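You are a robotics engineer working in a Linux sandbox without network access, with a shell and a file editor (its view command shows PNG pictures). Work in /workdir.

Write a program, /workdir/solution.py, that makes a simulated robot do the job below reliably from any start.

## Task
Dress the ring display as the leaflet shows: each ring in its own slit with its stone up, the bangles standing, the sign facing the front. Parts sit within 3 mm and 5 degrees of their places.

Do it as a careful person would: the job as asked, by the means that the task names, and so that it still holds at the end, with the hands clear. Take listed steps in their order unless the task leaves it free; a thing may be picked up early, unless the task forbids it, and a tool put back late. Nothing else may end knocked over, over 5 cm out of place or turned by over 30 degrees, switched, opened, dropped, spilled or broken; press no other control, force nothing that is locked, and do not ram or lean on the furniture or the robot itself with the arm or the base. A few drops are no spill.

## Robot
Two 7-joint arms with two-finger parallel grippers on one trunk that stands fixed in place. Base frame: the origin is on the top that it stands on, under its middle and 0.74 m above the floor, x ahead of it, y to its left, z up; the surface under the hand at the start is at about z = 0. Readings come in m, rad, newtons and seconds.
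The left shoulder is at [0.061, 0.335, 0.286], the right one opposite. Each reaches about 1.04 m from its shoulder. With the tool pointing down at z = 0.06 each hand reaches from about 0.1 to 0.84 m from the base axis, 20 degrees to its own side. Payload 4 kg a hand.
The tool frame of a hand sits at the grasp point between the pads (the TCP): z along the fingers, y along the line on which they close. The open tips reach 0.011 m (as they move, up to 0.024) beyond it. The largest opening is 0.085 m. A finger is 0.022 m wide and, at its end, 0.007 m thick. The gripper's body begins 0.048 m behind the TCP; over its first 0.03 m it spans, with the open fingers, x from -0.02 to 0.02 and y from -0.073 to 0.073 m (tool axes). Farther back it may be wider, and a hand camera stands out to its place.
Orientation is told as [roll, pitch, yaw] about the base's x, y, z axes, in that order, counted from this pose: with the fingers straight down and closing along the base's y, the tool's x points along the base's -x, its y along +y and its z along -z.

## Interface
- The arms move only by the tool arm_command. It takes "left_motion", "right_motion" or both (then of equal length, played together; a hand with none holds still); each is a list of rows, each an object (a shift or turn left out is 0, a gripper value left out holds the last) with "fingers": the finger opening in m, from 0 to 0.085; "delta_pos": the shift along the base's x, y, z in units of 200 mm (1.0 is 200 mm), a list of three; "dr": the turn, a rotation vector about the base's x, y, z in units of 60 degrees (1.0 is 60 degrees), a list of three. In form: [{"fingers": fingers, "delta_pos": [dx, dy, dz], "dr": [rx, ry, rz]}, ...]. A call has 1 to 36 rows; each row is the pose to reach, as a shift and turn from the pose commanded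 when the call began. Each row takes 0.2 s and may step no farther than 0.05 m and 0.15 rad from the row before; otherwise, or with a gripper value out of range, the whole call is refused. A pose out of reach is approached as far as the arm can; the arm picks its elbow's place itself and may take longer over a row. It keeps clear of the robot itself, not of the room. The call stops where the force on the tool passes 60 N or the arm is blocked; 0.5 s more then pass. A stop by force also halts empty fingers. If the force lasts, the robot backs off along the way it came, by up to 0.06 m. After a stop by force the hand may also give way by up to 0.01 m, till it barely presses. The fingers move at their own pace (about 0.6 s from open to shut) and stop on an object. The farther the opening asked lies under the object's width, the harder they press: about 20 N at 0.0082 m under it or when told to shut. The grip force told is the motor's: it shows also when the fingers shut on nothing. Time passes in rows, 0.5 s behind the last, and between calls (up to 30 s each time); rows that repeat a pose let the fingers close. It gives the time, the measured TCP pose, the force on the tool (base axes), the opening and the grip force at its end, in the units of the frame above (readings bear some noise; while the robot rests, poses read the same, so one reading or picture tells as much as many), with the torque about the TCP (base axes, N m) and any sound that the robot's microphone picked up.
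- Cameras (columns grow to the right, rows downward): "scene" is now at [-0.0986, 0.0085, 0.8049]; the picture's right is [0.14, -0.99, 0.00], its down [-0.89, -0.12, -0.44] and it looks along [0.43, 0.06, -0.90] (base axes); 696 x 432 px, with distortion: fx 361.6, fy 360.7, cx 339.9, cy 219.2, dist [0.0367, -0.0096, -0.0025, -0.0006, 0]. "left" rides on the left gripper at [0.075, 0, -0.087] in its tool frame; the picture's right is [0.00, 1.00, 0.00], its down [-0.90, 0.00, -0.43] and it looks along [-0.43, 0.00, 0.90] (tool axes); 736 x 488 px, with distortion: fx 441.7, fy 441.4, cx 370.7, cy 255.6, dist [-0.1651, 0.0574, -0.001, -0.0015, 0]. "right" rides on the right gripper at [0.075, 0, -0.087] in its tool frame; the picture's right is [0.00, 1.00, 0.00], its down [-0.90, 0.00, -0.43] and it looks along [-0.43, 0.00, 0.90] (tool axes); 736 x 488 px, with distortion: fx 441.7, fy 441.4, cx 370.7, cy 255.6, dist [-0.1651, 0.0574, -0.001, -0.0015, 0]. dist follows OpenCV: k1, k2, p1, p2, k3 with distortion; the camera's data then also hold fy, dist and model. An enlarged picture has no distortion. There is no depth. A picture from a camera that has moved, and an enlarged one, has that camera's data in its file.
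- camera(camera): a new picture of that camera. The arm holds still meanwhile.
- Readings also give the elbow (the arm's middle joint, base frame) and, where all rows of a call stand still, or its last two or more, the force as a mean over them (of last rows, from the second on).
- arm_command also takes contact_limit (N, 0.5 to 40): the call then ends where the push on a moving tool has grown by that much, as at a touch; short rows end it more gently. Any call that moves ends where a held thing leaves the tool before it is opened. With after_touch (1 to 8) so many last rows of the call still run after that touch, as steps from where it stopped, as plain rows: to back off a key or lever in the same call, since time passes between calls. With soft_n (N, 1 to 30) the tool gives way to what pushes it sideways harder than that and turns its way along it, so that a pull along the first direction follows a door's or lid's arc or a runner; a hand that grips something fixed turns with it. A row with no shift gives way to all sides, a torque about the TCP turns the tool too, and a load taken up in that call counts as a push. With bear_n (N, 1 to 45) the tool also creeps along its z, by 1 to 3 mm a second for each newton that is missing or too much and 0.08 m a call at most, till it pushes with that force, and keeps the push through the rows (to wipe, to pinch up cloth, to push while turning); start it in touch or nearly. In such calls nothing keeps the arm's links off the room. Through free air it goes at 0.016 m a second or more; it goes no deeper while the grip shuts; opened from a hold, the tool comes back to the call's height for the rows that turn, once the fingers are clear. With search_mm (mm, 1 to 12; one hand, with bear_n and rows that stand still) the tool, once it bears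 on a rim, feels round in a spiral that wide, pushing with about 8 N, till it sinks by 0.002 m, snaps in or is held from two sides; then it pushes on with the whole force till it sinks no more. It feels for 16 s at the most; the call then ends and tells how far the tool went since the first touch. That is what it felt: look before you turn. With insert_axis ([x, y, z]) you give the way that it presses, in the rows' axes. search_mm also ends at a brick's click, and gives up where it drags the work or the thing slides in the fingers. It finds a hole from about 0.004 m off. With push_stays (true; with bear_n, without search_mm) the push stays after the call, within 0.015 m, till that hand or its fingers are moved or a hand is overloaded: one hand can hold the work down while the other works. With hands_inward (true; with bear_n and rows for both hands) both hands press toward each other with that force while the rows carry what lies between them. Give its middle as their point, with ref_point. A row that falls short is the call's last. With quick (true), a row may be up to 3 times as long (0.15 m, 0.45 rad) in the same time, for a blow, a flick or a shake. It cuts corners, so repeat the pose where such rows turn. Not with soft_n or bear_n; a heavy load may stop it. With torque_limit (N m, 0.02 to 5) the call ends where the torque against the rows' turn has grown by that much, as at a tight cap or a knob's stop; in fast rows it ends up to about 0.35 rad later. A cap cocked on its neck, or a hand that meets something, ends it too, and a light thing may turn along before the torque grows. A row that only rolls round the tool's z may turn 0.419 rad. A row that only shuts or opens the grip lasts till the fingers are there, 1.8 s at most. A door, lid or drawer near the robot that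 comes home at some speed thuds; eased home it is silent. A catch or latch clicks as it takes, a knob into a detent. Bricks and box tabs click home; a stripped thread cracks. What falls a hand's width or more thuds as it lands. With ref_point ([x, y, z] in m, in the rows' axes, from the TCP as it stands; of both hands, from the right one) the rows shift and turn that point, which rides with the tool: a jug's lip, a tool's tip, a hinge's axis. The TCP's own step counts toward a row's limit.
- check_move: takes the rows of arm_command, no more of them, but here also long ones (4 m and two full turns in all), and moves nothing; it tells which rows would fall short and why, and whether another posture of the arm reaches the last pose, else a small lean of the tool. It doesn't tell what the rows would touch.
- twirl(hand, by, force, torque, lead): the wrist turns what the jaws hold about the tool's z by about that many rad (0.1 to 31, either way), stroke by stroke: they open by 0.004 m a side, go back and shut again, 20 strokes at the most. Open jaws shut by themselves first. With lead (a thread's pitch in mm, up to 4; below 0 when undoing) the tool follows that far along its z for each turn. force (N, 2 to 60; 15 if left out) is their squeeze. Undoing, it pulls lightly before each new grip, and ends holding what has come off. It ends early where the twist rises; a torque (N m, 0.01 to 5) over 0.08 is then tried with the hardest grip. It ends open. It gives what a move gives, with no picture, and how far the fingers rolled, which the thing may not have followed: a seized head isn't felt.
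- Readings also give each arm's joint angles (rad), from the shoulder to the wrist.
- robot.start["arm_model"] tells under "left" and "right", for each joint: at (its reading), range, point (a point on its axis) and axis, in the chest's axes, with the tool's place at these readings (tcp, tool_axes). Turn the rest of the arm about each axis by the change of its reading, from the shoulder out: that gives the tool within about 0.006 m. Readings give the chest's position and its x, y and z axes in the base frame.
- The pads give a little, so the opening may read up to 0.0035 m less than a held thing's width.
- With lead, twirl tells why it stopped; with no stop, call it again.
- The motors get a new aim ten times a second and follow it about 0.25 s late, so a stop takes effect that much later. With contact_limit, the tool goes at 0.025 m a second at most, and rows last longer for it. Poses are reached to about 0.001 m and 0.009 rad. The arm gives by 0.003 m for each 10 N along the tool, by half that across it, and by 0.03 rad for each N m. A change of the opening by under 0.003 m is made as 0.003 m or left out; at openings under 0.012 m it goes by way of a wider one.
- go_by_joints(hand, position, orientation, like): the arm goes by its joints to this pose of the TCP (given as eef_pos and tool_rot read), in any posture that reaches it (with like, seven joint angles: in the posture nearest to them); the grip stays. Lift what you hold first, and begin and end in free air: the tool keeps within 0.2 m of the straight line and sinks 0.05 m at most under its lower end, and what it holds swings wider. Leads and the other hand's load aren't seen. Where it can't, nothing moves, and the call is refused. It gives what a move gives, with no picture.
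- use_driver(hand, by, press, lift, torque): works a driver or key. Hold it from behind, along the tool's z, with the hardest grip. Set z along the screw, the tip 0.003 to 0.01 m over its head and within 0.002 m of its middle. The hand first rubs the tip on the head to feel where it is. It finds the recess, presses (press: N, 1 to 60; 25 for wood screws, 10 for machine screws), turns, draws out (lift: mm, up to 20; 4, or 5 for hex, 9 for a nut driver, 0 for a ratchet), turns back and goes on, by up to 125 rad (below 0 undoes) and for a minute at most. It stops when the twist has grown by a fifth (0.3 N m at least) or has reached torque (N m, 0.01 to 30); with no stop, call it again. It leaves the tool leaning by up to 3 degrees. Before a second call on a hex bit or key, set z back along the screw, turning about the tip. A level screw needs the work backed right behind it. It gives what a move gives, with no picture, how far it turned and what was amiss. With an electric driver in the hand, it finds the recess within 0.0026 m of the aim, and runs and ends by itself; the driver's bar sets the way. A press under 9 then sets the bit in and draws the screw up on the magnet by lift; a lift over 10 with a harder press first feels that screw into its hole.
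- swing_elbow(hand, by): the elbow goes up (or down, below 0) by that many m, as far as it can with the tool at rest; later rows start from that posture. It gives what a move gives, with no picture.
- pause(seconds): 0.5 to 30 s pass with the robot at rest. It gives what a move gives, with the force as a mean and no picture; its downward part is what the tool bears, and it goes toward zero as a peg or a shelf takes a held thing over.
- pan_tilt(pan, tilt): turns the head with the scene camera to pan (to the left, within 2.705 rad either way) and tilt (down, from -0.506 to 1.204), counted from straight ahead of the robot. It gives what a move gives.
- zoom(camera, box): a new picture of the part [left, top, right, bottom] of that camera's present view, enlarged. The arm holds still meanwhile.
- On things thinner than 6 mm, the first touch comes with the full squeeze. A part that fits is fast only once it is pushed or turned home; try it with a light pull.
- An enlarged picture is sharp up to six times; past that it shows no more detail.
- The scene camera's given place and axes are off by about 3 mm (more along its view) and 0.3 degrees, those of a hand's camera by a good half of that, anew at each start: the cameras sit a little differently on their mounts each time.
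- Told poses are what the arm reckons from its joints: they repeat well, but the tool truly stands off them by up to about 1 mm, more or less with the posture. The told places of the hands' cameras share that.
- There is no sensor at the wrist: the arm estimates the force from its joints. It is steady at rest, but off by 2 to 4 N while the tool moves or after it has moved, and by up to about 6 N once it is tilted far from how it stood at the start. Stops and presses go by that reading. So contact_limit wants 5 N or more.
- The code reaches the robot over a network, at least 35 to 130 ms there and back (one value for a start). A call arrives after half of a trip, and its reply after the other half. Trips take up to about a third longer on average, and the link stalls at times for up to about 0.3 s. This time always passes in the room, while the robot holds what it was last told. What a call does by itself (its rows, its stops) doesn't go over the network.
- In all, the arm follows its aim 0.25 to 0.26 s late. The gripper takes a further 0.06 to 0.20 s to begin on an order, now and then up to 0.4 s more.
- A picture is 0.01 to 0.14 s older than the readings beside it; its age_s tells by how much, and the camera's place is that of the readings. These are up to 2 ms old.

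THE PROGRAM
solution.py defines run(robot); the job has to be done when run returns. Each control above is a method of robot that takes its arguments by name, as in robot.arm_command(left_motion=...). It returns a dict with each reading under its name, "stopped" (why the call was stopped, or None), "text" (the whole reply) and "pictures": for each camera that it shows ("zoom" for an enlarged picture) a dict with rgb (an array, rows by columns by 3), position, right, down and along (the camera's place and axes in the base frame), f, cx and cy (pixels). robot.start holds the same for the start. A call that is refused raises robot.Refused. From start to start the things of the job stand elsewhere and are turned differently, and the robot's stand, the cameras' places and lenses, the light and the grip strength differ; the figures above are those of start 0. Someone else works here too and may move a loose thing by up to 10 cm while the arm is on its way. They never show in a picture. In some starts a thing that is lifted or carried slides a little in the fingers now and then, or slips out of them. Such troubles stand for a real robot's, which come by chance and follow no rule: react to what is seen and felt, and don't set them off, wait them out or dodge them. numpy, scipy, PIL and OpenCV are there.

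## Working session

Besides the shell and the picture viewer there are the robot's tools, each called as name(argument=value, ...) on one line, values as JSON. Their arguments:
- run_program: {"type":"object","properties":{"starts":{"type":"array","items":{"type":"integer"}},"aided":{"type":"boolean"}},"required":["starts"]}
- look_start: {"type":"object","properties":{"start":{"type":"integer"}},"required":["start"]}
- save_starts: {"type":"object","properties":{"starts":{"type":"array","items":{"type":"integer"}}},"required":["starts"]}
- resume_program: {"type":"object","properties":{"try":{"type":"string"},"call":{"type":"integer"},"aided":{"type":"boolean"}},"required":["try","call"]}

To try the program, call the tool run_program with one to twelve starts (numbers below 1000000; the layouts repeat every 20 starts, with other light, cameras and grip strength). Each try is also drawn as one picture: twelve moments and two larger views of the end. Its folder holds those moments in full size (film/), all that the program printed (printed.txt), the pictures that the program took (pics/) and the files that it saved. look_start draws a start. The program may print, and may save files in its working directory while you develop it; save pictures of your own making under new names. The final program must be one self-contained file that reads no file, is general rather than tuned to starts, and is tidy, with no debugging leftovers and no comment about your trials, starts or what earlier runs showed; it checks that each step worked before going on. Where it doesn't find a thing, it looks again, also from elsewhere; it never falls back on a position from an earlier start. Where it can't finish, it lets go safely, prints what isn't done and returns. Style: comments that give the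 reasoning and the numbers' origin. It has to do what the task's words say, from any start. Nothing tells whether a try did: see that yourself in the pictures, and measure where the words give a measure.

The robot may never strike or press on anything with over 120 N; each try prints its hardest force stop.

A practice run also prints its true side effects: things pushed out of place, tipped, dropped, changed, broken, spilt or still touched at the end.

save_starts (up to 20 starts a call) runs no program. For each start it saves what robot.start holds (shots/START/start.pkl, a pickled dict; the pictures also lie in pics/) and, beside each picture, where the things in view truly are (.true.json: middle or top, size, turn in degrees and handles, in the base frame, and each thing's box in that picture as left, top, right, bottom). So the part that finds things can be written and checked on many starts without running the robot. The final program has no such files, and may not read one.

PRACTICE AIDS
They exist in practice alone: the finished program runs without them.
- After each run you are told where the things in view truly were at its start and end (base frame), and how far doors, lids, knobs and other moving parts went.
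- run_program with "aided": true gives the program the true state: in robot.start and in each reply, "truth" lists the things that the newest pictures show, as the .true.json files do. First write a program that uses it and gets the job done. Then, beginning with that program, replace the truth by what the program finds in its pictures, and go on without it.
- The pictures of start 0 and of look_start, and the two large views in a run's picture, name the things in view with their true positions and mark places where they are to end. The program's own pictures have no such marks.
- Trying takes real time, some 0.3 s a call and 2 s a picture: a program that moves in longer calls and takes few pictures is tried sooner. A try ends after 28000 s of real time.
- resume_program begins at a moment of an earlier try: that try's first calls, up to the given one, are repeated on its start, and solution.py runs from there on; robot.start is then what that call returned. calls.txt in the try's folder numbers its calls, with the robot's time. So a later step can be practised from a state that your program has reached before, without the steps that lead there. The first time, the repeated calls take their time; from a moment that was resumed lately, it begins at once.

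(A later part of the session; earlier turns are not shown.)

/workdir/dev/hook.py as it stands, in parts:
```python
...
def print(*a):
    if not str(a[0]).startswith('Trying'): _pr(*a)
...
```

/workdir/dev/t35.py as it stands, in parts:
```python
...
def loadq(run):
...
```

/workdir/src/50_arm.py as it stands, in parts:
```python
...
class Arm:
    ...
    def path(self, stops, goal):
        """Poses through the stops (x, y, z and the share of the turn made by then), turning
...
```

```bash
cd /workdir; cat src/40_gripper.py src/50_arm.py src/80_planner.py
```

```text
# ---------------------------------------------------------------- gripper

OPEN = 85
DOWN = pose(turn=np.pi * Y)     # fingers down, closing along y, the camera toward the robot

# Tool frame: the body, its flange, the cable plug, the two cameras and the wrist.
HAND_BOXES = np.array([box(20, 42, (-95, -48)), box(36, 36, (-355, -95)), box((-60, -35), 16, (-125, -80)),
                       box((55, 98), 19, (-117, -78)), box((35, 78), 47, (-165, -130))])


def tip(gap):
    """How far the fingertips reach beyond the TCP: they swing on links 57.5 long."""
    return np.sqrt(57.5 ** 2 - (gap / 2 - 5.7) ** 2) - 33


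def mirrored(boxes):
    return np.array(list(boxes) + [np.sort(a_box * (1, -1, 1), axis=0) for a_box in boxes])


def finger_boxes(gap):
    """Both fingers: the pad, its backing, and the links, which widen toward the body."""
    y, z = gap / 2, tip(gap)
    return mirrored([box(11, (y, y + 7.4), (z - 38, z)),
                     box(8, (y + 7, y + 13.5), (z - 42, z - 6)),
                     box(14, (y, y + 22), (z - 50, z - 34)),
                     box(15, (y, y + 33), (z - 62, z - 42)),
                     box(17, (y, y + 45 - gap / 6), (z - 75, z - 54)),
                     box(20, (12, 66 + gap / 12), (-85, -48 - gap / 20))])


def hand_boxes(gap):
    return np.vstack([finger_boxes(gap), HAND_BOXES])


def finger_hulls(gap):
    """Points whose convex hulls cover the fingers. The pads' tips are rounded, radius 4.5."""
    boxes = finger_boxes(gap)
    pads = boxes[:, 1, 2] == tip(gap)
    return [corners(a_box) for a_box in boxes[~pads]] + [
        np.vstack([corners(pad + [(inset, 0, 0), (-inset, 0, -back)]) for inset, back in ((0, 4), (1.2, 1.2), (4, 0))])
        for pad in boxes[pads]]


def finger_outline(gap):
    """The edges of the pads that stand against the background in the hand's own camera."""
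    inner, outer, end, edges = gap / 2 - 0.15, gap / 2 + 6.5, tip(gap), []
    for side in (1, -1):
        # The tip's corner is rounded.
        right, left = sorted((side * (inner + 1.3), side * (outer - 1)))
        edges += [line((6.5, right, end - 4.5), (6.5, left, end - 4.5), 0.5, 4.5),
                  line((11, side * outer, end - 12), (11, side * outer, end - 4), 2),
                  line((-10.6, side * inner, end - 30), (-10.6, side * inner, end - 5), 2),
                  line((-7, side * inner, end), (7, side * inner, end), 1.5)]
    return Shape(edges, finger_boxes(gap), opaque=())


# ---------------------------------------------------------------- arms

# From the robot's arm model: the two long links, and the wrist's place in the tool frame.
UPPER_ARM, FOREARM, WRIST = 420.8, 314.3, np.array([0, 0, -309.5])
# The elbow's limits keep the wrist between 245 and 735 from the shoulder.
NEAREST, FARTHEST = 255, 718
WRIST_BEND = 2.04
HUB = (330, 0)      # well within the reach of both arms
# The left tool's place and the joint angles, with the elbow straight up; the right arm mirrors
# them. Parked, an arm is out of the way of the other one and of the scene camera.
READY = (380, 220, 280), (0.33, 0.1, 0, 1.83, 0, 1.21, -0.33)
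PARKED = (240, 430, 480), (-0.51, -0.22, 0, 1.49, 0, 1.87, 0.51)


class Arm:
    def __init__(self, robot, side):
        self.robot, self.side = robot, side
        self.shoulder = np.array([60., 330 if side == "left" else -330, 286])
        self.bias = np.zeros(3)     # brings this arm's readings into agreement with the stand's pose
        self.parked = False
        self.white = None           # the deck's colour in this hand's camera, once that is calibrated
        self.load = self.hold = None    # the part in the fingers, and its pose in the tool frame
        self.shut_at = 0            # the opening at which they took it
        self.failed = []            # tool poses that did not work out
        self.read(robot.start)
        self.aim = self.pose        # the commanded pose, from which rows are counted
        self.mount = inv(self.pose) @ told_camera(robot.start["pictures"][side])

    def read(self, reply):
        turn = Rotation.from_euler("xyz", reply[self.side + "_tool_rot"]).as_rotvec()
        self.pose = pose(np.array(reply[self.side + "_eef_pos"]) * 1000 + self.bias, turn) @ DOWN
        self.gap = reply[self.side + "_finger_gap"] * 1000
        self.force = np.array(reply[self.side + "_wrist_force"])
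        self.elbow = np.array(reply[self.side + "_elbow"]) * 1000
        self.twist = np.pi - np.sign(self.shoulder[1]) * reply[self.side + "_joint angles"][6]
        if self.load:
            self.load.pose = self.pose @ self.hold

    def shift(self, by):
        """Take the tool to stand elsewhere than its readings say."""
        self.bias, self.pose, self.aim = self.bias + by, nudged(self.pose, by), nudged(self.aim, by)

    def body(self, tools):
        """The boxes of the hand and its load at each of the tool poses."""
        parts = [placed_boxes(tools @ self.hold, self.load.shape.solids)] if self.load else []
        return np.concatenate([placed_boxes(tools, hand_boxes(self.gap))] + parts, axis=-3)

    def rows(self, poses):
        rows, last = [], np.zeros(3)
        for shift, turn in zip((poses - self.aim)[:, :3, 3], rotvec(poses @ inv(self.aim))):
            # A turn has to count on past half a circle, not jump to the other sense.
            last = min(turn, turn - 2 * np.pi * unit(turn), key=lambda option: norm(option - last))
            rows.append({"delta_pos": (shift / 200).tolist(), "dr": (last / (60 * DEG)).tolist()})
        return rows

    def call(self, control, **arguments):
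        try:
            reply = control(**arguments)
        except self.robot.Refused as refusal:
            raise Trouble(f"the {self.side} arm refused: {refusal}") from None
        self.read(reply)
        return reply["stopped"]

    def command(self, rows, **options):
        return self.call(self.robot.arm_command, **{self.side + "_motion": rows}, **options)

    def station(self, which):
        (x, y, z), _ = which
        return pose((x, y * np.sign(self.shoulder[1]), z), np.pi * Z) @ DOWN

    def go_by_joints(self, station):
        """On the way to its parking place the upper arm passes the vertical, where a straight
        path may flip the shoulder over. A way by the joints cannot."""
        goal = self.station(station)
        stopped = self.call(self.robot.go_by_joints, hand=self.side, position=(goal[:3, 3] / 1000).tolist(),
                            orientation=[0, 0, np.pi], like=list(station[1]))
        self.aim, self.parked = self.pose, station is PARKED and not stopped
        if stopped:
            raise Trouble(f"the {self.side} arm stopped short: {stopped}")

    def journey(self, poses):
        """Follow a long way. Left to itself, the elbow wanders sideways, and there is a wall."""
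        for leg in np.array_split(poses, len(poses) // 15 + 1):
            sideways = unit(np.cross(apply(self.pose, WRIST[None])[0] - self.shoulder, Z))
            if abs((self.elbow - self.shoulder) @ sideways) > 70:
                with suppress(self.robot.Refused):
                    self.read(self.robot.swing_elbow(hand=self.side, by=0.3))
            self.follow(leg)

    def follow(self, poses, touch=None):
        """Pass through the poses. Returns whether a touch of that many N ended it early."""
        options = {"contact_limit": touch} if touch else {}
        while len(poses):
            leg, poses = poses[:36], poses[36:]
            stopped = self.command(self.rows(leg), **options)
            if stopped and "left the tool" in stopped and not self.load:
                # The robot tells of a slip that the shut fingers have shown already.
                self.aim = self.pose
                return self.follow(np.vstack([between(self.aim, leg[0]), leg[1:], poses]), touch)
            touched = bool(stopped) and "as much as was asked" in stopped
            distance, angle = apart(leg[-1], self.pose)
            lost = touched or stopped or distance > (4 if touch else 2.5) or angle > 2 * DEG
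            if touched:
                # The commanded pose stays on the line, as far along as the tool got.
                way = between(self.aim, leg[-1], 0.1)
                self.aim = way[apart(way, self.pose)[0].argmin()]
            elif lost:
                self.aim = self.pose
            else:
                # The tool scatters about the commanded pose, so a reading corrects that only in part.
                share = 0 if touch else 0.25
                self.aim = nudged(leg[-1], share * (self.pose - leg[-1])[:3, 3], share * rotvec(self.pose @ inv(leg[-1])))
            if self.load and (self.gap < self.shut_at / 2 or stopped and "left the tool" in stopped):
                part, self.load = self.load, None
                part.lose()
                raise Trouble(f"the {part.name} slipped out of the fingers")
            if touched:
                return True
            if lost:
                self.failed.append(leg[-1])
                raise Trouble(f"the {self.side} arm stopped short: {stopped or 'out of reach'}")
        return False

    def go(self, goal, step=45, touch=None):
        return self.follow(between(self.aim, goal, step), touch)

    def trim(self, goal, touch):
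        """At long reach the arm stops short by more than its usual scatter; make up for that."""
        if apart(goal, self.pose)[0] > 0.8:
            self.aim = nudged(self.aim, (self.pose - self.aim)[:3, 3])
            self.go(goal, 2, touch)

    def fingers(self, *gaps):
        self.command([{"fingers": float(np.clip(gap, 0, OPEN)) / 1000} for gap in gaps])

    def picture(self):
        # The arm creeps on by some tenths of a mm after a move.
        self.read(self.robot.pause(seconds=0.5))
        return self.robot.camera(camera=self.side)["pictures"][self.side]

    def view(self, picture, fingers=False):
        view = View.of(picture, self.pose @ self.mount)
        view.white = self.white
        if not fingers:
            for hull in finger_hulls(self.gap):
                view.blank(apply(self.pose, hull), 1)
        return view

    def look(self):
        return self.view(self.picture())

    def calibrate(self, picture):
        """Correct the camera's place on the tool by where the open fingers show. That puts
        its error near zero just where it matters, between the fingertips."""
        found = fit(finger_outline(self.gap), [self.view(picture, True)], self.pose, 2.5, 0.01 * DEG, tries=60)
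        if found.quality > 0.55:
            self.mount = inv(found.pose) @ self.pose @ self.mount
        return found.quality > 0.55

    def posture(self, tools):
        """For tool poses, with the elbow up: the room left to the reach's limits in mm, and
        the last joint's angle, which cannot pass through 0."""
        out = tools[:, :3, :3] @ WRIST + tools[:, :3, 3] - self.shoulder
        span = norm(out, axis=1, keepdims=True)
        ahead = (span ** 2 + UPPER_ARM ** 2 - FOREARM ** 2) / (2 * span)
        up = unit(Z - unit(out) * unit(out)[:, 2:])
        elbow = ahead * unit(out) + np.sqrt(np.maximum(UPPER_ARM ** 2 - ahead ** 2, 0)) * up
        hinge = np.cross(out - elbow, tools[:, :3, 2])
        bend = angle_between(out - elbow, tools[:, :3, 2])
        room = np.min([span[:, 0] - NEAREST, FARTHEST - span[:, 0], 200 * (WRIST_BEND - bend)], 0)
        twist = np.arctan2(-np.sum(hinge * tools[:, :3, 0], 1), np.sum(hinge * tools[:, :3, 1], 1))
        return room, twist % (2 * np.pi)

    def effort(self, tools):
        """What speaks against tool poses: nearness to the arm's limits, and earlier failures.
        The arm moves its elbow as it likes, which shifts the last joint by up to 0.35 rad."""
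        room, twist = self.posture(tools)
        ease = np.minimum(room, 100 * (np.pi - abs(twist - np.pi) - 0.35))
        cost = np.where(ease > 0, np.maximum(50 - ease, 0) / 8 + 0.3 * abs(twist - np.pi), np.inf)
        for failure in self.failed:
            distance, angle = apart(failure, tools)
            cost += 5 * np.exp(-(distance / 50) ** 2 - (angle / (25 * DEG)) ** 2)
        return cost

    def pulled_into_reach(self, tools):
        """A path's poses, shifted level so that the wrist is neither too near nor too far."""
        out = tools[:, :3, :3] @ WRIST + tools[:, :3, 3] - self.shoulder
        radius, span = norm(out[:, :2], axis=1), norm(out, axis=1)
        near, far = (np.sqrt(np.maximum(limit ** 2 - out[:, 2] ** 2, 0))
                     for limit in (min(NEAREST, *span[[0, -1]]), max(FARTHEST, *span[[0, -1]])))
        # Close over the shoulder the first joint would have to whip round.
        wanted = np.clip(radius, np.maximum(near, min(215, *radius[[0, -1]])), far)
        return nudged(tools, out * (1, 1, 0) * (wanted / radius - 1)[:, None])

    def path(self, stops, goal):
        """Poses through the stops (x, y, z and the share of the turn made by then), turning
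        to the goal the way round that the last joint allows."""
        leans = [swing(-Z, end[:3, 2]) for end in (self.aim, goal)]
        yaws = [rotvec(pose(turn=-lean) @ end @ DOWN)[2] for lean, end in zip(leans, (self.aim, goal))]

        def poses_for(yaw):
            angle = abs(yaw) + norm(leans[1] - leans[0])
            legs = [np.linspace(a, b, int(max(norm(b[:3] - a[:3]) / 14, angle * (b - a)[3] / 0.06)) + 1, False)
                    for a, b in zip(stops, stops[1:])]
            places, share = np.split(np.vstack(legs + [stops[-1]]), [3], axis=1)
            return self.pulled_into_reach(pose(places, leans[0] + share * (leans[1] - leans[0]))
                                          @ pose(turn=Z * (yaws[0] + share * yaw)) @ DOWN)

        short = (yaws[1] - yaws[0] + np.pi) % (2 * np.pi) - np.pi
        twist = np.unwrap(self.posture(poses_for(short))[1])
        twist += 2 * np.pi * round((self.twist - twist[0]) / (2 * np.pi))
        return poses_for(short - 2 * np.pi * np.floor(twist[-1] / (2 * np.pi)))[1:]

    def route(self, goal, obstacles):
        """The lowest way to the goal that keeps the hand and its load clear of the obstacles:
        straight, else over them, else by way of the hub, where there is room to turn."""
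        ends = np.array([self.aim, goal])
        clear_ends = clearance(self.body(ends), obstacles, 13)
        start, end = ends[:, :3, 3]
        for lift, detour in sorted(itertools.product((0, 15, 30, 50, 75, 110, 160, 230), (False, True)),
                                   key=lambda way: way[0] + 70 * way[1]):
            first, last = np.maximum((start[2], end[2]), min(start[2], end[2]) + lift)
            middle = [(*HUB, first, 0), (*HUB, last, 1)] if detour else []
            poses = self.path(np.array([(*start, 0), (*start[:2], first, 0), *middle,
                                        (*end[:2], last, 1), (*end, 1)]), goal)
            # The hand may start and end close to things, but must gain room as it leaves them.
            from_ends = norm(poses[:, None, :2, 3] - ends[:, :2, 3], axis=2)
            wanted = np.minimum((clear_ends - 1 + 0.1 * from_ends).min(1), 12)
            if (clearance(self.body(poses), obstacles, 13) >= wanted).all():
                poses = thinned(self.aim, poses)
                if self.reaches(poses):
                    return poses
        return None

    def reaches(self, poses):
        """Whether the robot itself expects to get through the poses."""
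        picked = poses[np.linspace(0, len(poses) - 1, min(len(poses), 36)).round().astype(int)]
        reply = self.robot.check_move(**{self.side + "_motion": self.rows(picked)})
        return "fall short" not in reply["text"]


def thinned(start, poses):
    """As few of the poses as the limits of a row allow. The arm cuts corners, so these come twice."""
    kept, skipped = [start], []
    for one, following in zip(poses, poses[1:]):
        skipped.append(one[:3, 3])
        distance, angle = apart(kept[-1], following)
        heading = unit((following - kept[-1])[:3, 3])
        aside = norm(np.cross(np.array(skipped) - kept[-1][:3, 3], heading), axis=1).max()
        if distance > 45 or angle > 0.13 or aside > 2:
            corner = angle_between((one - kept[-1])[:3, 3], (following - one)[:3, 3]) > 45 * DEG
            kept.extend(list(between(kept[-1], one)) + [one] * int(corner))
            skipped = []
    return np.array(kept[1:] + list(between(kept[-1], poses[-1])))


# ---------------------------------------------------------------- choosing grips

DETOUR = 14     # the cost of having to take a part twice; a plain grip and put cost about 3


@dataclass
class Plan:
    """How an arm takes a part and where it brings it: to a place, or to the other hand's grip."""
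    arm: Arm
    grip: Grip
    goal: np.ndarray        # the part's pose there
    cost: float
    place: Place = None
    next_grip: Grip = None


def hand_room(tools, gap, obstacles):
    """The room round a hand at these poses. It is taken 2 mm back, since it may well end
    near the ground, but not near a wall."""
    return clearance(placed_boxes(tools @ pose(-2 * Z), hand_boxes(gap)), obstacles, 5)


def opening(tool, width, obstacles):
    """As wide an opening round a part as its neighbours allow."""
    gaps = [min(width + 2 * spare, OPEN) for spare in (6, 5, 4, 3, 2)]
    rooms = [hand_room(tool[None], gap, obstacles)[0] for gap in gaps]
    return next(gap for gap, room in zip(gaps, rooms) if room > min(2.5, rooms[-1] - 0.4))


class Planner:
    def __init__(self, table, arms):
        self.table, self.arms = table, arms

    def rate(self, part, poses, grips, steepest=45 * DEG):
        """The cost of each arm's holding the part at each pose by each grip; inf where it cannot."""
        tools = (poses[:, None] @ np.array([grip.tool for grip in grips])).reshape(-1, 4, 4)
        widths = np.tile([grip.width for grip in grips], len(poses))
        lean = angle_between(tools[:, :3, 2], -Z)
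        costs = np.full((len(self.arms), len(tools)), np.inf)
        upright = lean < steepest
        if upright.any():
            costs[:, upright] = [arm.effort(tools[upright]) + (lean[upright] / (15 * DEG)) ** 2 for arm in self.arms]
        obstacles, possible = self.table.obstacles(part), np.isfinite(costs).any(0)
        for width in set(widths[possible]):
            which = possible & (widths == width)
            room = hand_room(tools[which], width + 4, obstacles)
            costs[:, which] += np.where(room > 1 - part.daring, 1.5 * (5 - room), np.inf)
        return costs.reshape(len(self.arms), len(poses), len(grips))

    def plan(self, part):
        """The best way on for a part: to its place, else to the other hand, else to a refuge, else None."""
        holding = [arm.load is part for arm in self.arms]
        if any(holding):
            arm = self.arms[holding.index(True)]
            grips, taking = [Grip(inv(arm.hold), arm.gap)], np.where(holding, 0, np.inf)[:, None]
        else:
            grips = [self.table.suited(part, grip) for grip in part.kind.grips]
            # An arm that is at work goes on, unless the other does clearly better.
            taking = (self.rate(part, part.pose[None], grips)[:, 0] + [grip.cost for grip in grips]
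                      + [[2 * arm.parked] for arm in self.arms])
            best = np.argsort(taking.min(0))[:min(np.isfinite(taking).any(0).sum(), 80)]
            grips, taking = [grips[index] for index in best], taking[:, best]
        if not grips:
            return None
        plans = [self.direct(part, grips, taking, [part.place])] if self.table.ready(part) else []
        if plans and plans[0] and plans[0].cost < DETOUR:
            return plans[0]
        if plans:
            plans.append(self.handover(part, grips, taking))
        plans.append(self.direct(part, grips, taking, self.refuges(part)))
        return min(filter(None, plans), key=lambda plan: plan.cost, default=None)

    def direct(self, part, grips, taking, places):
        if not places:
            return None
        turns = part.kind.turns
        goals = np.vstack([nudged(place.pose, place.drop * Z) @ turns for place in places])
        costs = self.rate(part, goals, grips) + taking[:, None]
        costs += np.repeat([place.cost for place in places], len(turns))[:, None]
        # A bangle keeps the side up that it came with, if that is easy.
        costs += np.minimum(angle_between(goals[:, :3, 2], Z) / (4 * DEG), 3)[:, None]
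        if np.isinf(costs).all():
            return None
        arm, goal, grip = np.unravel_index(costs.argmin(), costs.shape)
        return Plan(self.arms[arm], grips[grip], goals[goal], costs.min(), places[goal // len(turns)])

    def handover(self, part, grips, taking):
        seconds = [grip for grip in part.kind.grips if not grip.flat and grip.cost < 8]
        goals = nudged(part.place.pose, part.place.drop * Z) @ part.kind.turns
        putting = self.rate(part, goals, seconds).min(1) + [grip.cost for grip in seconds]
        ways = [np.array([grip.tool[:3, 2] for grip in some]) for some in (grips, seconds)]
        # The hands meet in a V of about a right angle.
        spread = (angle_between(ways[0][:, None], ways[1]) - np.pi / 2) / (30 * DEG)
        costs = taking[:, :, None] + putting[::-1, None] + np.where(abs(spread) < 1, 2 * spread ** 2, np.inf)
        for rank in np.argsort(costs, axis=None)[:min(np.isfinite(costs).sum(), 300)]:
            giver, first, second = np.unravel_index(rank, costs.shape)
            meeting = self.meeting(part, giver, grips[first], seconds[second])
            if meeting is not None:
                return Plan(self.arms[giver], grips[first], meeting, costs.flat[rank] + DETOUR, None, seconds[second])
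        return None

    def meeting(self, part, giver, first, second):
        """A pose in the air at which one hand can take the part from the other, or None.
        The hands form a V, each leaning toward its own side."""
        ways = first.tool[:3, 2], second.tool[:3, 2]
        hands = [placed_boxes(grip.tool, hand_boxes(grip.width + 9)) for grip in (first, second)]
        if clearance(hands[0][None], hands[1], 5)[0] < 2.5:
            return None
        up, left = -unit(ways[0] + ways[1]), unit(ways[1] - ways[0]) * np.sign(self.arms[giver].shoulder[1])
        level = np.eye(4)
        level[:3, :3] = [np.cross(left, up), left, up]
        poses = np.array([pose((x, y, z), turn * DEG * Z) @ level for x in (260, 310, 360) for y in (-70, 0, 70)
                          for z in (90, 120, 160, 200) for turn in (-25, 0, 25)])
        costs = self.rate(part, poses, [first, second], 65 * DEG)
        costs = costs[giver, :, 0] + costs[1 - giver, :, 1] + poses[:, 2, 3] / 40
        # Both hands need room to come and go.
        obstacles = self.table.obstacles(part)
        for grip in (first, second):
            costs[clearance(placed_boxes(poses @ grip.tool, hand_boxes(OPEN)), obstacles, 20) < 15] = np.inf
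        return poses[costs.argmin()] if np.isfinite(costs).any() else None

    def open_spots(self, part):
        """The points on the felt that have most room round them."""
        spots = apply(self.table.stand.pose, grid(range(-50, 101, 25), range(-300, 301, 25), [FELT]))
        room = clearance(placed_boxes(pose(spots + 3 * Z), box(1, 1, 1)[None]), self.table.clutter(part), 110)
        room -= 0.03 * norm(spots[:, :2] - HUB, axis=1)
        return spots[np.argsort(-room)[:3]]

    def refuges(self, part):
        """Where a part can wait: in a free slot of its holder, or lying in the open on the felt."""
        stand = self.table.stand
        slots = [replace(seat, cost=DETOUR) for seat in self.table.seats(part)
                 if seat.host is stand and part.kind.homes and seat is not part.place]
        spots = [inv(stand.pose) @ pose(spot) @ rest for spot in self.open_spots(part) for rest in part.kind.rests]
        return slots + [Place(stand, spot, cost=2 * DETOUR) for spot in spots if self.table.vacant(part, stand.pose @ spot)]
```

```bash
cd /workdir; ls runs | grep -E '^026'; cat dev/t41.py; cat dev/ev.sh; cat dev/hook.py; cat dev/rv.py; cat dev/mk.sh
```

```text
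026_start50
026_start51
026_start52
026_start53
026_start55
026_start56
026_start57
026_start58
026_start59
026_start65
026_start66
026_start67
from t35 import *
for run in sys.argv[1:]:
    L=loadq(run); hist={}
    for i,(n,k,r) in enumerate(L):
        if isinstance(r,dict) and r.get('truth'):
            tr=r['truth']; tr=tr['things'] if isinstance(tr,dict) else tr
            for x in tr:
                if ' ring' in x['name'] and 'pad' not in x['name'] and 'holder' not in x['name'] and abs(x['centre'][2]-.046)<.003:
                    h=hist.setdefault((x['name'],round(x['centre'][1]*20)),[])
                    if not h or h[-1][1]!=x['tilt']: h.append((round(r.get('time',0)),x['tilt']))
    print(run)
    for k,h in hist.items(): print(' ',k[0],h)
print([x for x in tr if 'bangle' in x['name'] or 'deck' in x['name'] or 'pearl' in x['name']]); print([x['name'] for x in tr])
#!/bin/bash
# ev.sh run from to : events without anchors
f=$(ls -d /workdir/runs/$1*|head -1)/events.txt
awk -v a=${2:-0} -v b=${3:-99999} '$1>=a && $1<=b' $f | grep -v -e '  anchor .* True' | cut -c1-${W:-200}


# ---- development only
import pickle as _pk, time as _tm, traceback as _tb
_EV = []
class _Rec:
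    def __init__(s, robot): s._r = robot; s.start = robot.start; s.Refused = robot.Refused; s.t = 0; s.n = 0; s.truth = None; s.f = open('log.pkls', 'wb'); s.add(('start', {}, robot.start))
    def add(s, x): _pk.dump(x, s.f); s.n += 1
    def __getattr__(s, name):
        def call(**kw):
            try: r = getattr(s._r, name)(**kw)
            except s.Refused as e:
                s.add((name, kw, 'REFUSED ' + str(e))); _note('REFUSED', name, e); raise
            if name == 'camera': s.truth = r.get('truth')
            q = dict(r); s.t = r.get('time', s.t)
            q['pictures'] = {k: dict(p, rgb=cv2.imencode('.png', p['rgb'])[1]) for k, p in (r.get('pictures') or {}).items() if name in ('camera', 'zoom')}
            s.add((name, kw, q))
            if name == 'swing_elbow': _note('  swing', r['text'][:0], r[kw['hand'] + '_elbow'])
            if name == 'check_move' and 'fall short' in r['text']: _note('  check:', r['text'][:260].replace('\n', ' '))
            return r
        return call
def _sh(T): return 'None' if T is None else '(%.1f %.1f %.1f|%.1f %.1f %.1f)' % (*T[:3, 3], *Rotation.from_matrix(T[:3, :3]).as_euler('xyz', True))
def _note(*a): _EV.append('%4d %6.1f ' % (_REC.n - 1 + _BASE, _REC.t) + ' '.join(map(str, a))); open('events.txt', 'a').write(_EV[-1] + '\n')
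def _wrap(cls, name, after=None, before=None):
    f = getattr(cls, name)
    def g(self, *a, **k):
        b = before(self, *a, **k) if before else None
        if isinstance(b, str): _note(b)
        try: r = f(self, *a, **k)
        except Trouble as e:
            if not hasattr(e, 'told'): e.told = 1; _note('TROUBLE', e)
            raise
        if after:
            try: m = after(self, r, b, *a, **k)
            except Exception as e: m = 'HOOK ' + name + ' ' + repr(e)
            if m: _note(m)
        return r
    setattr(cls, name, g)
_fit = fit; _FITS = []
def fit(shape, views, guesses, *a, **k):
    r = _fit(shape, views, guesses, *a, **k); _FITS.append(r); return r
_q = lambda i=-1: 'q%.2f c%.2f s%.2f' % (_FITS[i].quality, _FITS[i].coverage, _FITS[i].score)
def _rel(part):
    if part.pose is None or part.place.host.pose is None: return ''
    d = inv(part.alike(part.place.pose)) @ part.pose
    return 'off ' + _sh(d) if norm(d[:3, 3]) < 30 else ''
def _tr(p):
    tr = _REC.truth
    if not tr or p.pose is None: return ''
    tr = tr['things'] if isinstance(tr, dict) else tr
    key = {'frame': 'frame', 'pad': 'ring pad', 'block': 'block', 'sign': 'sign'}.get(p.name, p.name.split()[0] + ' ')
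    c = apply(p.pose, p.shape.bounds.mean(0)[None])[0]
    b = min([x for x in tr if key in x['name']] or [None], key=lambda x: x and norm(np.array(x['centre']) * 1000 - c))
    return 'T %s tilt %s' % ((np.array(b['centre']) * 1000).round().astype(int), b['tilt']) if b else 'T unseen'
_J = []
_wrap(Job, 'run', before=lambda s: _J.append(s))
_wrap(Planner, 'plan', after=lambda s, pl, b, p: 'NO PLAN ' + p.name if not pl else '%s %s %s %s w%.0f c%.1f C%.0f tool %s -> %s %s' % ('PUT' if pl.arm.load else 'TAKE', p.name, _sh(p.pose), pl.arm.side, pl.grip.width, pl.grip.cost, pl.cost, _sh(p.pose @ pl.grip.tool @ DOWN), _sh(pl.goal @ pl.grip.tool @ DOWN), ('HANDOVER ' + _sh(pl.goal @ pl.next_grip.tool @ DOWN) if pl.next_grip else '' if pl.place is p.place else 'REFUGE')))
_wrap(Job, 'anchor', after=lambda s, r, b, arm, *a: '  anchor %s %s %s bias %s' % (arm.side, r, _q(), arm.bias.round(1)))
def _mine(p, n=3):
    k = [f for f in _FITS[-n:] if f.pose is p.pose]
    F = _FITS[-n:] if n else []
    if len(F) > 3: F = [F[0], max(F[1:], key=lambda f: f.score + 9 * (norm(f.pose[:3, 3] - p.pose[:3, 3]) < 1e-6))]
    return ' / '.join(('*' if norm(f.pose[:3, 3] - p.pose[:3, 3]) < 1e-6 else '') + 'q%.2f c%.2f s%.2f' % (f.quality, f.coverage, f.score) for f in F)
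_wrap(Job, "see", before=lambda s, *a, **k: len(_FITS), after=lambda s, r, b, arm, p, vs, *a, **k: '  see %s %s %s m%.2f %s%s %s' % (p.name, _sh(p.pose), _mine(p, len(_FITS) - b), max(p.match(v, p.pose) for v in vs), 'DONE ' * int(p.done), _rel(p), _tr(p)))
_wrap(Job, 'see_host', before=lambda s, arm, h, v: h.pose, after=lambda s, r, b, arm, h, v: '  host d %s %s' % (_sh(inv(b) @ h.pose), _q()) if h is not s.table.stand else None)
_wrap(Job, 'see_load', before=lambda s, arm, v: (arm.hold, len(_FITS)), after=lambda s, r, b, arm, v: '  load d %s %s %s' % (_sh(inv(b[0]) @ arm.hold), _mine(arm.load, len(_FITS) - b[1]), _rel(arm.load)) + _tr(arm.load))
_wrap(Job, 'grasp', before=lambda s, arm, p, g, t: t, after=lambda s, r, b, arm, p, g, t: '  grasp gap %.1f err %s' % (arm.gap, _sh(inv(b) @ arm.pose)))
_wrap(Job, 'set_down', before=lambda s, a: 'SET DOWN'); _wrap(Job, 'search_from', after=lambda s, r, b, x, y: 'SEARCHED %.0f %.0f lost %s' % (x, y, [p.name for p in s.table.parts if p.pose is None]))
_wrap(Job, 'release', before=lambda s, arm: '  release %s F %s' % (_rel(arm.load), arm.force))
_wrap(Arm, 'go_by_joints'); _wrap(Job, 'travel'); _wrap(Job, 'park'); _wrap(Job, 'put'); _wrap(Job, 'step')
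_wrap(Arm, 'follow', after=lambda s, r, b, *a, **k: '  touch F %s %s' % (s.force, _rel(s.load) if s.load else '') if r else None)
_wrap(Arm, 'calibrate', after=lambda s, r, b, p: '  calibrate %s %s %s' % (s.side, _q(), s.mount[:3, 3].round(2)))
_wrap(Table, 'survey', before=lambda s: [p.pose for p in s.parts], after=lambda s, r, b: 'SURVEY ' + _sh(s.stand.pose) + ' ' + '; '.join('%s %s' % (p.name, _sh(p.pose)) for p, o in zip(s.parts, b) if p.pose is None or p.pose is not o))
_wrap(Part, 'lose', before=lambda s: '  lose %s %s' % (s.name, ' / '.join('q%.2f c%.2f v%.2f' % (f.quality, f.coverage, f.evenness) for f in _FITS[-2:])))
_AF = 'bias mount parked hold failed aim shut_at white'.split()
_STATES = {}
def _save(J):
    import copy
    T = J.table
    _STATES[_REC.n - 1 + _BASE] = copy.deepcopy(dict(table={k: v for k, v in vars(T).items() if k in ()}, things=[{k: v for k, v in vars(t).items() if k in 'pose done last missed tries daring'.split()} for t in [T.stand, T.leaflet, T.basket] + T.parts],
        arms=[dict({k: v for k, v in vars(a).items() if k in _AF}, load=T.parts.index(a.load) if a.load else None) for a in J.arms]))
def _restore(J, st):
    T = J.table; vars(T).update(st['table'])
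    for t, d in zip([T.stand, T.leaflet, T.basket] + T.parts, st['things']): vars(t).update(d)
    for a, d in zip(J.arms, st['arms']):
        vars(a).update(d); a.load = None if d['load'] is None else T.parts[d['load']]; a.read(_REC.start)
_wrap(Job, 'step', before=lambda s, p: _save(s))
_RESUME, _BASE = globals().get('_RESUME'), globals().get('_BASE', 0)
if _RESUME and _RESUME != "none":
    import base64 as _b64
    Job.insist = (lambda f: lambda s, a, *r: True if (a.__name__ == 'calibrate' or not getattr(s, 'began', 0) and not setattr(s, 'began', 1)) else f(s, a, *r))(Job.insist)
    _wrap(Job, '__init__', after=lambda s, r, b, rb: _restore(s, _pk.loads(_b64.b64decode(_RESUME))))
_pr = print
def print(*a):
    if not str(a[0]).startswith('Trying'): _pr(*a)
def _limit(s, p):
    if _REC.t > globals().get('_TMAX', 1300): raise SystemError('time')
_wrap(Job, 'step', before=_limit)
_run = globals().get('experiment', run)
def run(robot):
    global _REC
    np.set_printoptions(precision=1, suppress=True, linewidth=200)
    _REC = _Rec(robot); t = _tm.time(); open('events.txt', 'w')
    if _RESUME:
        _REC.start = dict(robot.pause(seconds=0.5), pictures={k: robot.camera(camera=k)['pictures'][k] for k in ('left', 'right')}); _REC.f = open('log.pkls', 'wb'); _REC.n = 0; _REC.add(('start', {}, _REC.start)); globals()['_BASE'] += 3
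    try: _run(_REC)
    except Exception as e: _note(_tb.format_exc()); print('CRASH', repr(e))
    finally:
        _note('END real %.0f cpu %.0f' % (_tm.time() - t, _tm.process_time()))
        _REC.f.close(); _pk.dump((_BASE, _STATES), open('states.pkl', 'wb'))
from lib import *
# rebuild arm and views at a call from the log and the states
_C={}
def rebuild(run,call):
    if run not in _C: _C[run]=(load(run),pickle.load(open(f'/workdir/runs/{run}/states.pkl','rb'))[1])
    L,S=_C[run]; st=S[max(c for c in S if c<call)]; side=L[call][1]['camera']; k=side=='right'
    rb=types.SimpleNamespace(start=L[0][2]); J=Job(rb); T=J.table
    for t,d in zip([T.stand,T.leaflet,T.basket]+T.parts,st['things']): vars(t).update(d)
    for a,d in zip(J.arms,st['arms']):
        vars(a).update(d); a.load=None if d['load'] is None else T.parts[d['load']]; a.read(L[call-1][2])
    arm=J.arms[k]
    def view(c):
        arm.read(L[c-1][2]); return arm.view(L[c][2]['pictures'][side])
    return J,arm,view,L
#!/bin/bash
# mk.sh [extra.py|-] [run call]  builds solution.py with the recorder (and a saved state); mk.sh final builds the plain file
cd /workdir
if [ "$1" = final ]; then cat src/[0-9]*.py > solution.py; else
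 cat src/[0-9]*.py > solution.py
 [ -n "$1" -a "$1" != - ] && cat $1 >> solution.py
 [ -n "$2" ] && python - $2 $3 >> solution.py <<'P'
import sys,pickle,glob,base64
b,S=pickle.load(open(glob.glob(f'/workdir/runs/{sys.argv[1]}*/states.pkl')[0],'rb')); c=int(sys.argv[2])
if c not in S: print(list(S),file=sys.stderr)
print('\n_RESUME, _BASE = %r, %d'%(base64.b64encode(pickle.dumps(S[c])),c))
P
 cat dev/hook.py >> solution.py
fi
python -m py_compile solution.py && wc -l solution.py
```

```bash
cd /workdir/dev; cat > t45.py <<'E'
# final truth of each run: last truth entries of all parts
from t35 import *
import glob,os
for d in sorted(glob.glob('/workdir/runs/%s*'%sys.argv[1])):
    run=os.path.basename(d)
    print(run, sorted(os.listdir(d)))
    break
E
python t45.py 026; ls /workdir/runs/026_start50; cat /workdir/runs/026_start50/printed.txt | head -40; cat t35.py
```

```text
026_start50 ['calls.txt', 'events.txt', 'film', 'film.png', 'log.pkls', 'pics', 'printed.txt', 'solution.py', 'states.pkl']
calls.txt
events.txt
film
film.png
log.pkls
pics
printed.txt
solution.py
states.pkl
The display is dressed.
from lib import *
def loadq(run):
    f=open(glob.glob(f'/workdir/runs/{run}/log.pkl*')[0],'rb'); L=[]
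    try:
        while 1:
            n,k,r=pickle.load(f)
            if isinstance(r,dict): r.pop('pictures',None)
            L.append((n,k,r))
    except Exception: pass
    return L
if __name__=='__main__':
  for run in sys.argv[1:]:
    L=loadq(run); print(run); last={}
    for i,(n,k,r) in enumerate(L):
        if n=='arm_command' and isinstance(r,dict):
            s='left' if 'left_motion' in k else 'right'
            p=np.array(r[s+'_eef_pos'])*1000; e=np.array(r[s+'_elbow'])*1000
            if (p[2]>400 or r['stopped'] and 'asked' not in r['stopped']) and i<500:
                if s in last and norm(last[s]-p)<5 and r['stopped']: continue
                last[s]=p
                print(i,s[0],p.round(),(np.array(r[s+'_tool_rot'])/DEG).round(),'elb',e.round(),np.array(r[s+'_joint angles']).round(1),(r['stopped'] or '')[:60][17:])
```

```bash
cd /workdir/dev; cat > t45.py <<'E'
# last truth of each part at the end of each run
from t35 import *
import glob,os
for d in sorted(glob.glob('/workdir/runs/%s*'%sys.argv[1])):
    run=os.path.basename(d); L=loadq(run); tr=None
    for n,k,r in L:
        if isinstance(r,dict) and r.get('truth') and n=='camera' and k['camera']=='scene': tr=r['truth']
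    tr=tr['things'] if isinstance(tr,dict) else tr
    print(run, ' '.join('%s:%s'%(x['name'][:9].replace(' ','_'),x.get('tilt')) for x in tr if (' ring' in x['name'] and 'pad' not in x['name'] and 'holder' not in x['name']) or x['name'].endswith('sign')))
for x in tr: print(x)
E
python t45.py 026 | cut -c1-260
```

```text
026_start50 empty_rin:0 empty_rin:0 pink_cock:4 red_cockt:2 orange_co:2 blue_cock:2 green_coc:4 purple_co:3 black_coc:5 new_seaso:0
026_start51 empty_rin:0 empty_rin:0 white_pea:2 pink_cock:2 red_cockt:4 orange_co:2 blue_cock:3 green_coc:4 purple_co:2 black_coc:4 new_seaso:0
026_start52 empty_rin:0 empty_rin:0 white_pea:2 pink_cock:3 red_cockt:2 orange_co:1 blue_cock:3 green_coc:2 purple_co:1 black_coc:2 new_seaso:1
026_start53 empty_rin:0 empty_rin:0 white_pea:1 pink_cock:2 red_cockt:4 orange_co:3 blue_cock:0 green_coc:1 purple_co:1 black_coc:1 new_seaso:0
026_start55 empty_rin:0 empty_rin:0 white_pea:3 pink_cock:2 red_cockt:5 orange_co:4 blue_cock:2 green_coc:3 purple_co:2 black_coc:3 new_seaso:0
026_start56 empty_rin:0 empty_rin:0 white_pea:1 pink_cock:4 red_cockt:3 orange_co:5 blue_cock:1 green_coc:4 purple_co:2 black_coc:2 new_seaso:2
026_start57 empty_rin:0 empty_rin:0 white_pea:4 pink_cock:1 red_cockt:4 orange_co:3 blue_cock:4 green_coc:3 purple_co:3 black_coc:3 new_seaso:0
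026_start58 empty_rin:0 empty_rin:0 white_pea:3 pink_cock:0 red_cockt:3 orange_co:2 blue_cock:3 green_coc:3 purple_co:3 black_coc:3 new_seaso:0
026_start59 empty_rin:0 empty_rin:0 pink_cock:4 red_cockt:4 orange_co:3 blue_cock:2 green_coc:1 purple_co:1 black_coc:1 new_seaso:1
026_start65 empty_rin:0 empty_rin:0 white_pea:2 pink_cock:2 red_cockt:4 orange_co:1 blue_cock:4 green_coc:5 purple_co:2 black_coc:4 new_seaso:0
026_start66 empty_rin:0 empty_rin:0 green_coc:3 purple_co:1 black_coc:4 new_seaso:0
026_start67 empty_rin:0 empty_rin:0 white_pea:1 pink_cock:2 red_cockt:4 orange_co:3 green_coc:3 purple_co:1 black_coc:2 new_seaso:0
{'name': 'empty ring frame', 'centre': [0.255, 0.084, 0.03], 'size': [0.045, 0.098, 0.019], 'yaw': -90.0, 'tilt': 0, 'foot_top_z': [0.02, 0.039]}
{'name': 'slotted ring pad', 'centre': [0.255, 0.084, 0.033], 'size': [0.039, 0.092, 0.018], 'yaw': -90.0, 'tilt': 0, 'foot_top_z': [0.024, 0.042]}
{'name': 'empty ring frame', 'centre': [0.255, 0.016, 0.03], 'size': [0.045, 0.098, 0.019], 'yaw': 90.0, 'tilt': 0, 'foot_top_z': [0.02, 0.039]}
{'name': 'slotted ring pad', 'centre': [0.255, 0.016, 0.033], 'size': [0.039, 0.092, 0.018], 'yaw': 90.0, 'tilt': 0, 'foot_top_z': [0.024, 0.042]}
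{'name': 'white pearl cocktail ring', 'centre': [0.287, 0.083, 0.047], 'size': [0.021, 0.01, 0.029], 'yaw': -89.0, 'tilt': 1, 'foot_top_z': [0.032, 0.061]}
{'name': 'pink cocktail ring', 'centre': [0.266, 0.083, 0.046], 'size': [0.021, 0.012, 0.027], 'yaw': 90.0, 'tilt': 2, 'foot_top_z': [0.032, 0.06]}
{'name': 'red cocktail ring', 'centre': [0.245, 0.084, 0.046], 'size': [0.021, 0.012, 0.027], 'yaw': 91.0, 'tilt': 4, 'foot_top_z': [0.032, 0.06]}
{'name': 'orange cocktail ring', 'centre': [0.223, 0.084, 0.046], 'size': [0.021, 0.012, 0.027], 'yaw': -90.0, 'tilt': 3, 'foot_top_z': [0.032, 0.06]}
{'name': 'green cocktail ring', 'centre': [0.266, 0.015, 0.046], 'size': [0.021, 0.012, 0.027], 'yaw': 90.0, 'tilt': 3, 'foot_top_z': [0.032, 0.06]}
{'name': 'purple cocktail ring', 'centre': [0.244, 0.016, 0.046], 'size': [0.021, 0.012, 0.027], 'yaw': 90.0, 'tilt': 1, 'foot_top_z': [0.032, 0.06]}
{'name': 'black cocktail ring', 'centre': [0.223, 0.015, 0.046], 'size': [0.021, 0.012, 0.027], 'yaw': -90.0, 'tilt': 2, 'foot_top_z': [0.032, 0.06]}
{'name': 'slotted bangle block', 'centre': [0.254, -0.068, 0.033], 'size': [0.058, 0.07, 0.026], 'yaw': -90.0, 'tilt': 0, 'foot_top_z': [0.02, 0.046]}
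{'name': 'round gold display bangle', 'centre': [0.238, -0.068, 0.064], 'size': [0.062, 0.006, 0.062], 'yaw': -90.0, 'tilt': 1, 'foot_top_z': [0.032, 0.096]}
{'name': 'round silver display bangle', 'centre': [0.27, -0.068, 0.064], 'size': [0.062, 0.006, 0.062], 'yaw': -90.0, 'tilt': 0, 'foot_top_z': [0.033, 0.095]}
{'name': 'new season sign', 'centre': [0.32, -0.068, 0.064], 'size': [0.07, 0.003, 0.075], 'yaw': -90.0, 'tilt': 0, 'foot_top_z': [0.026, 0.101]}
```

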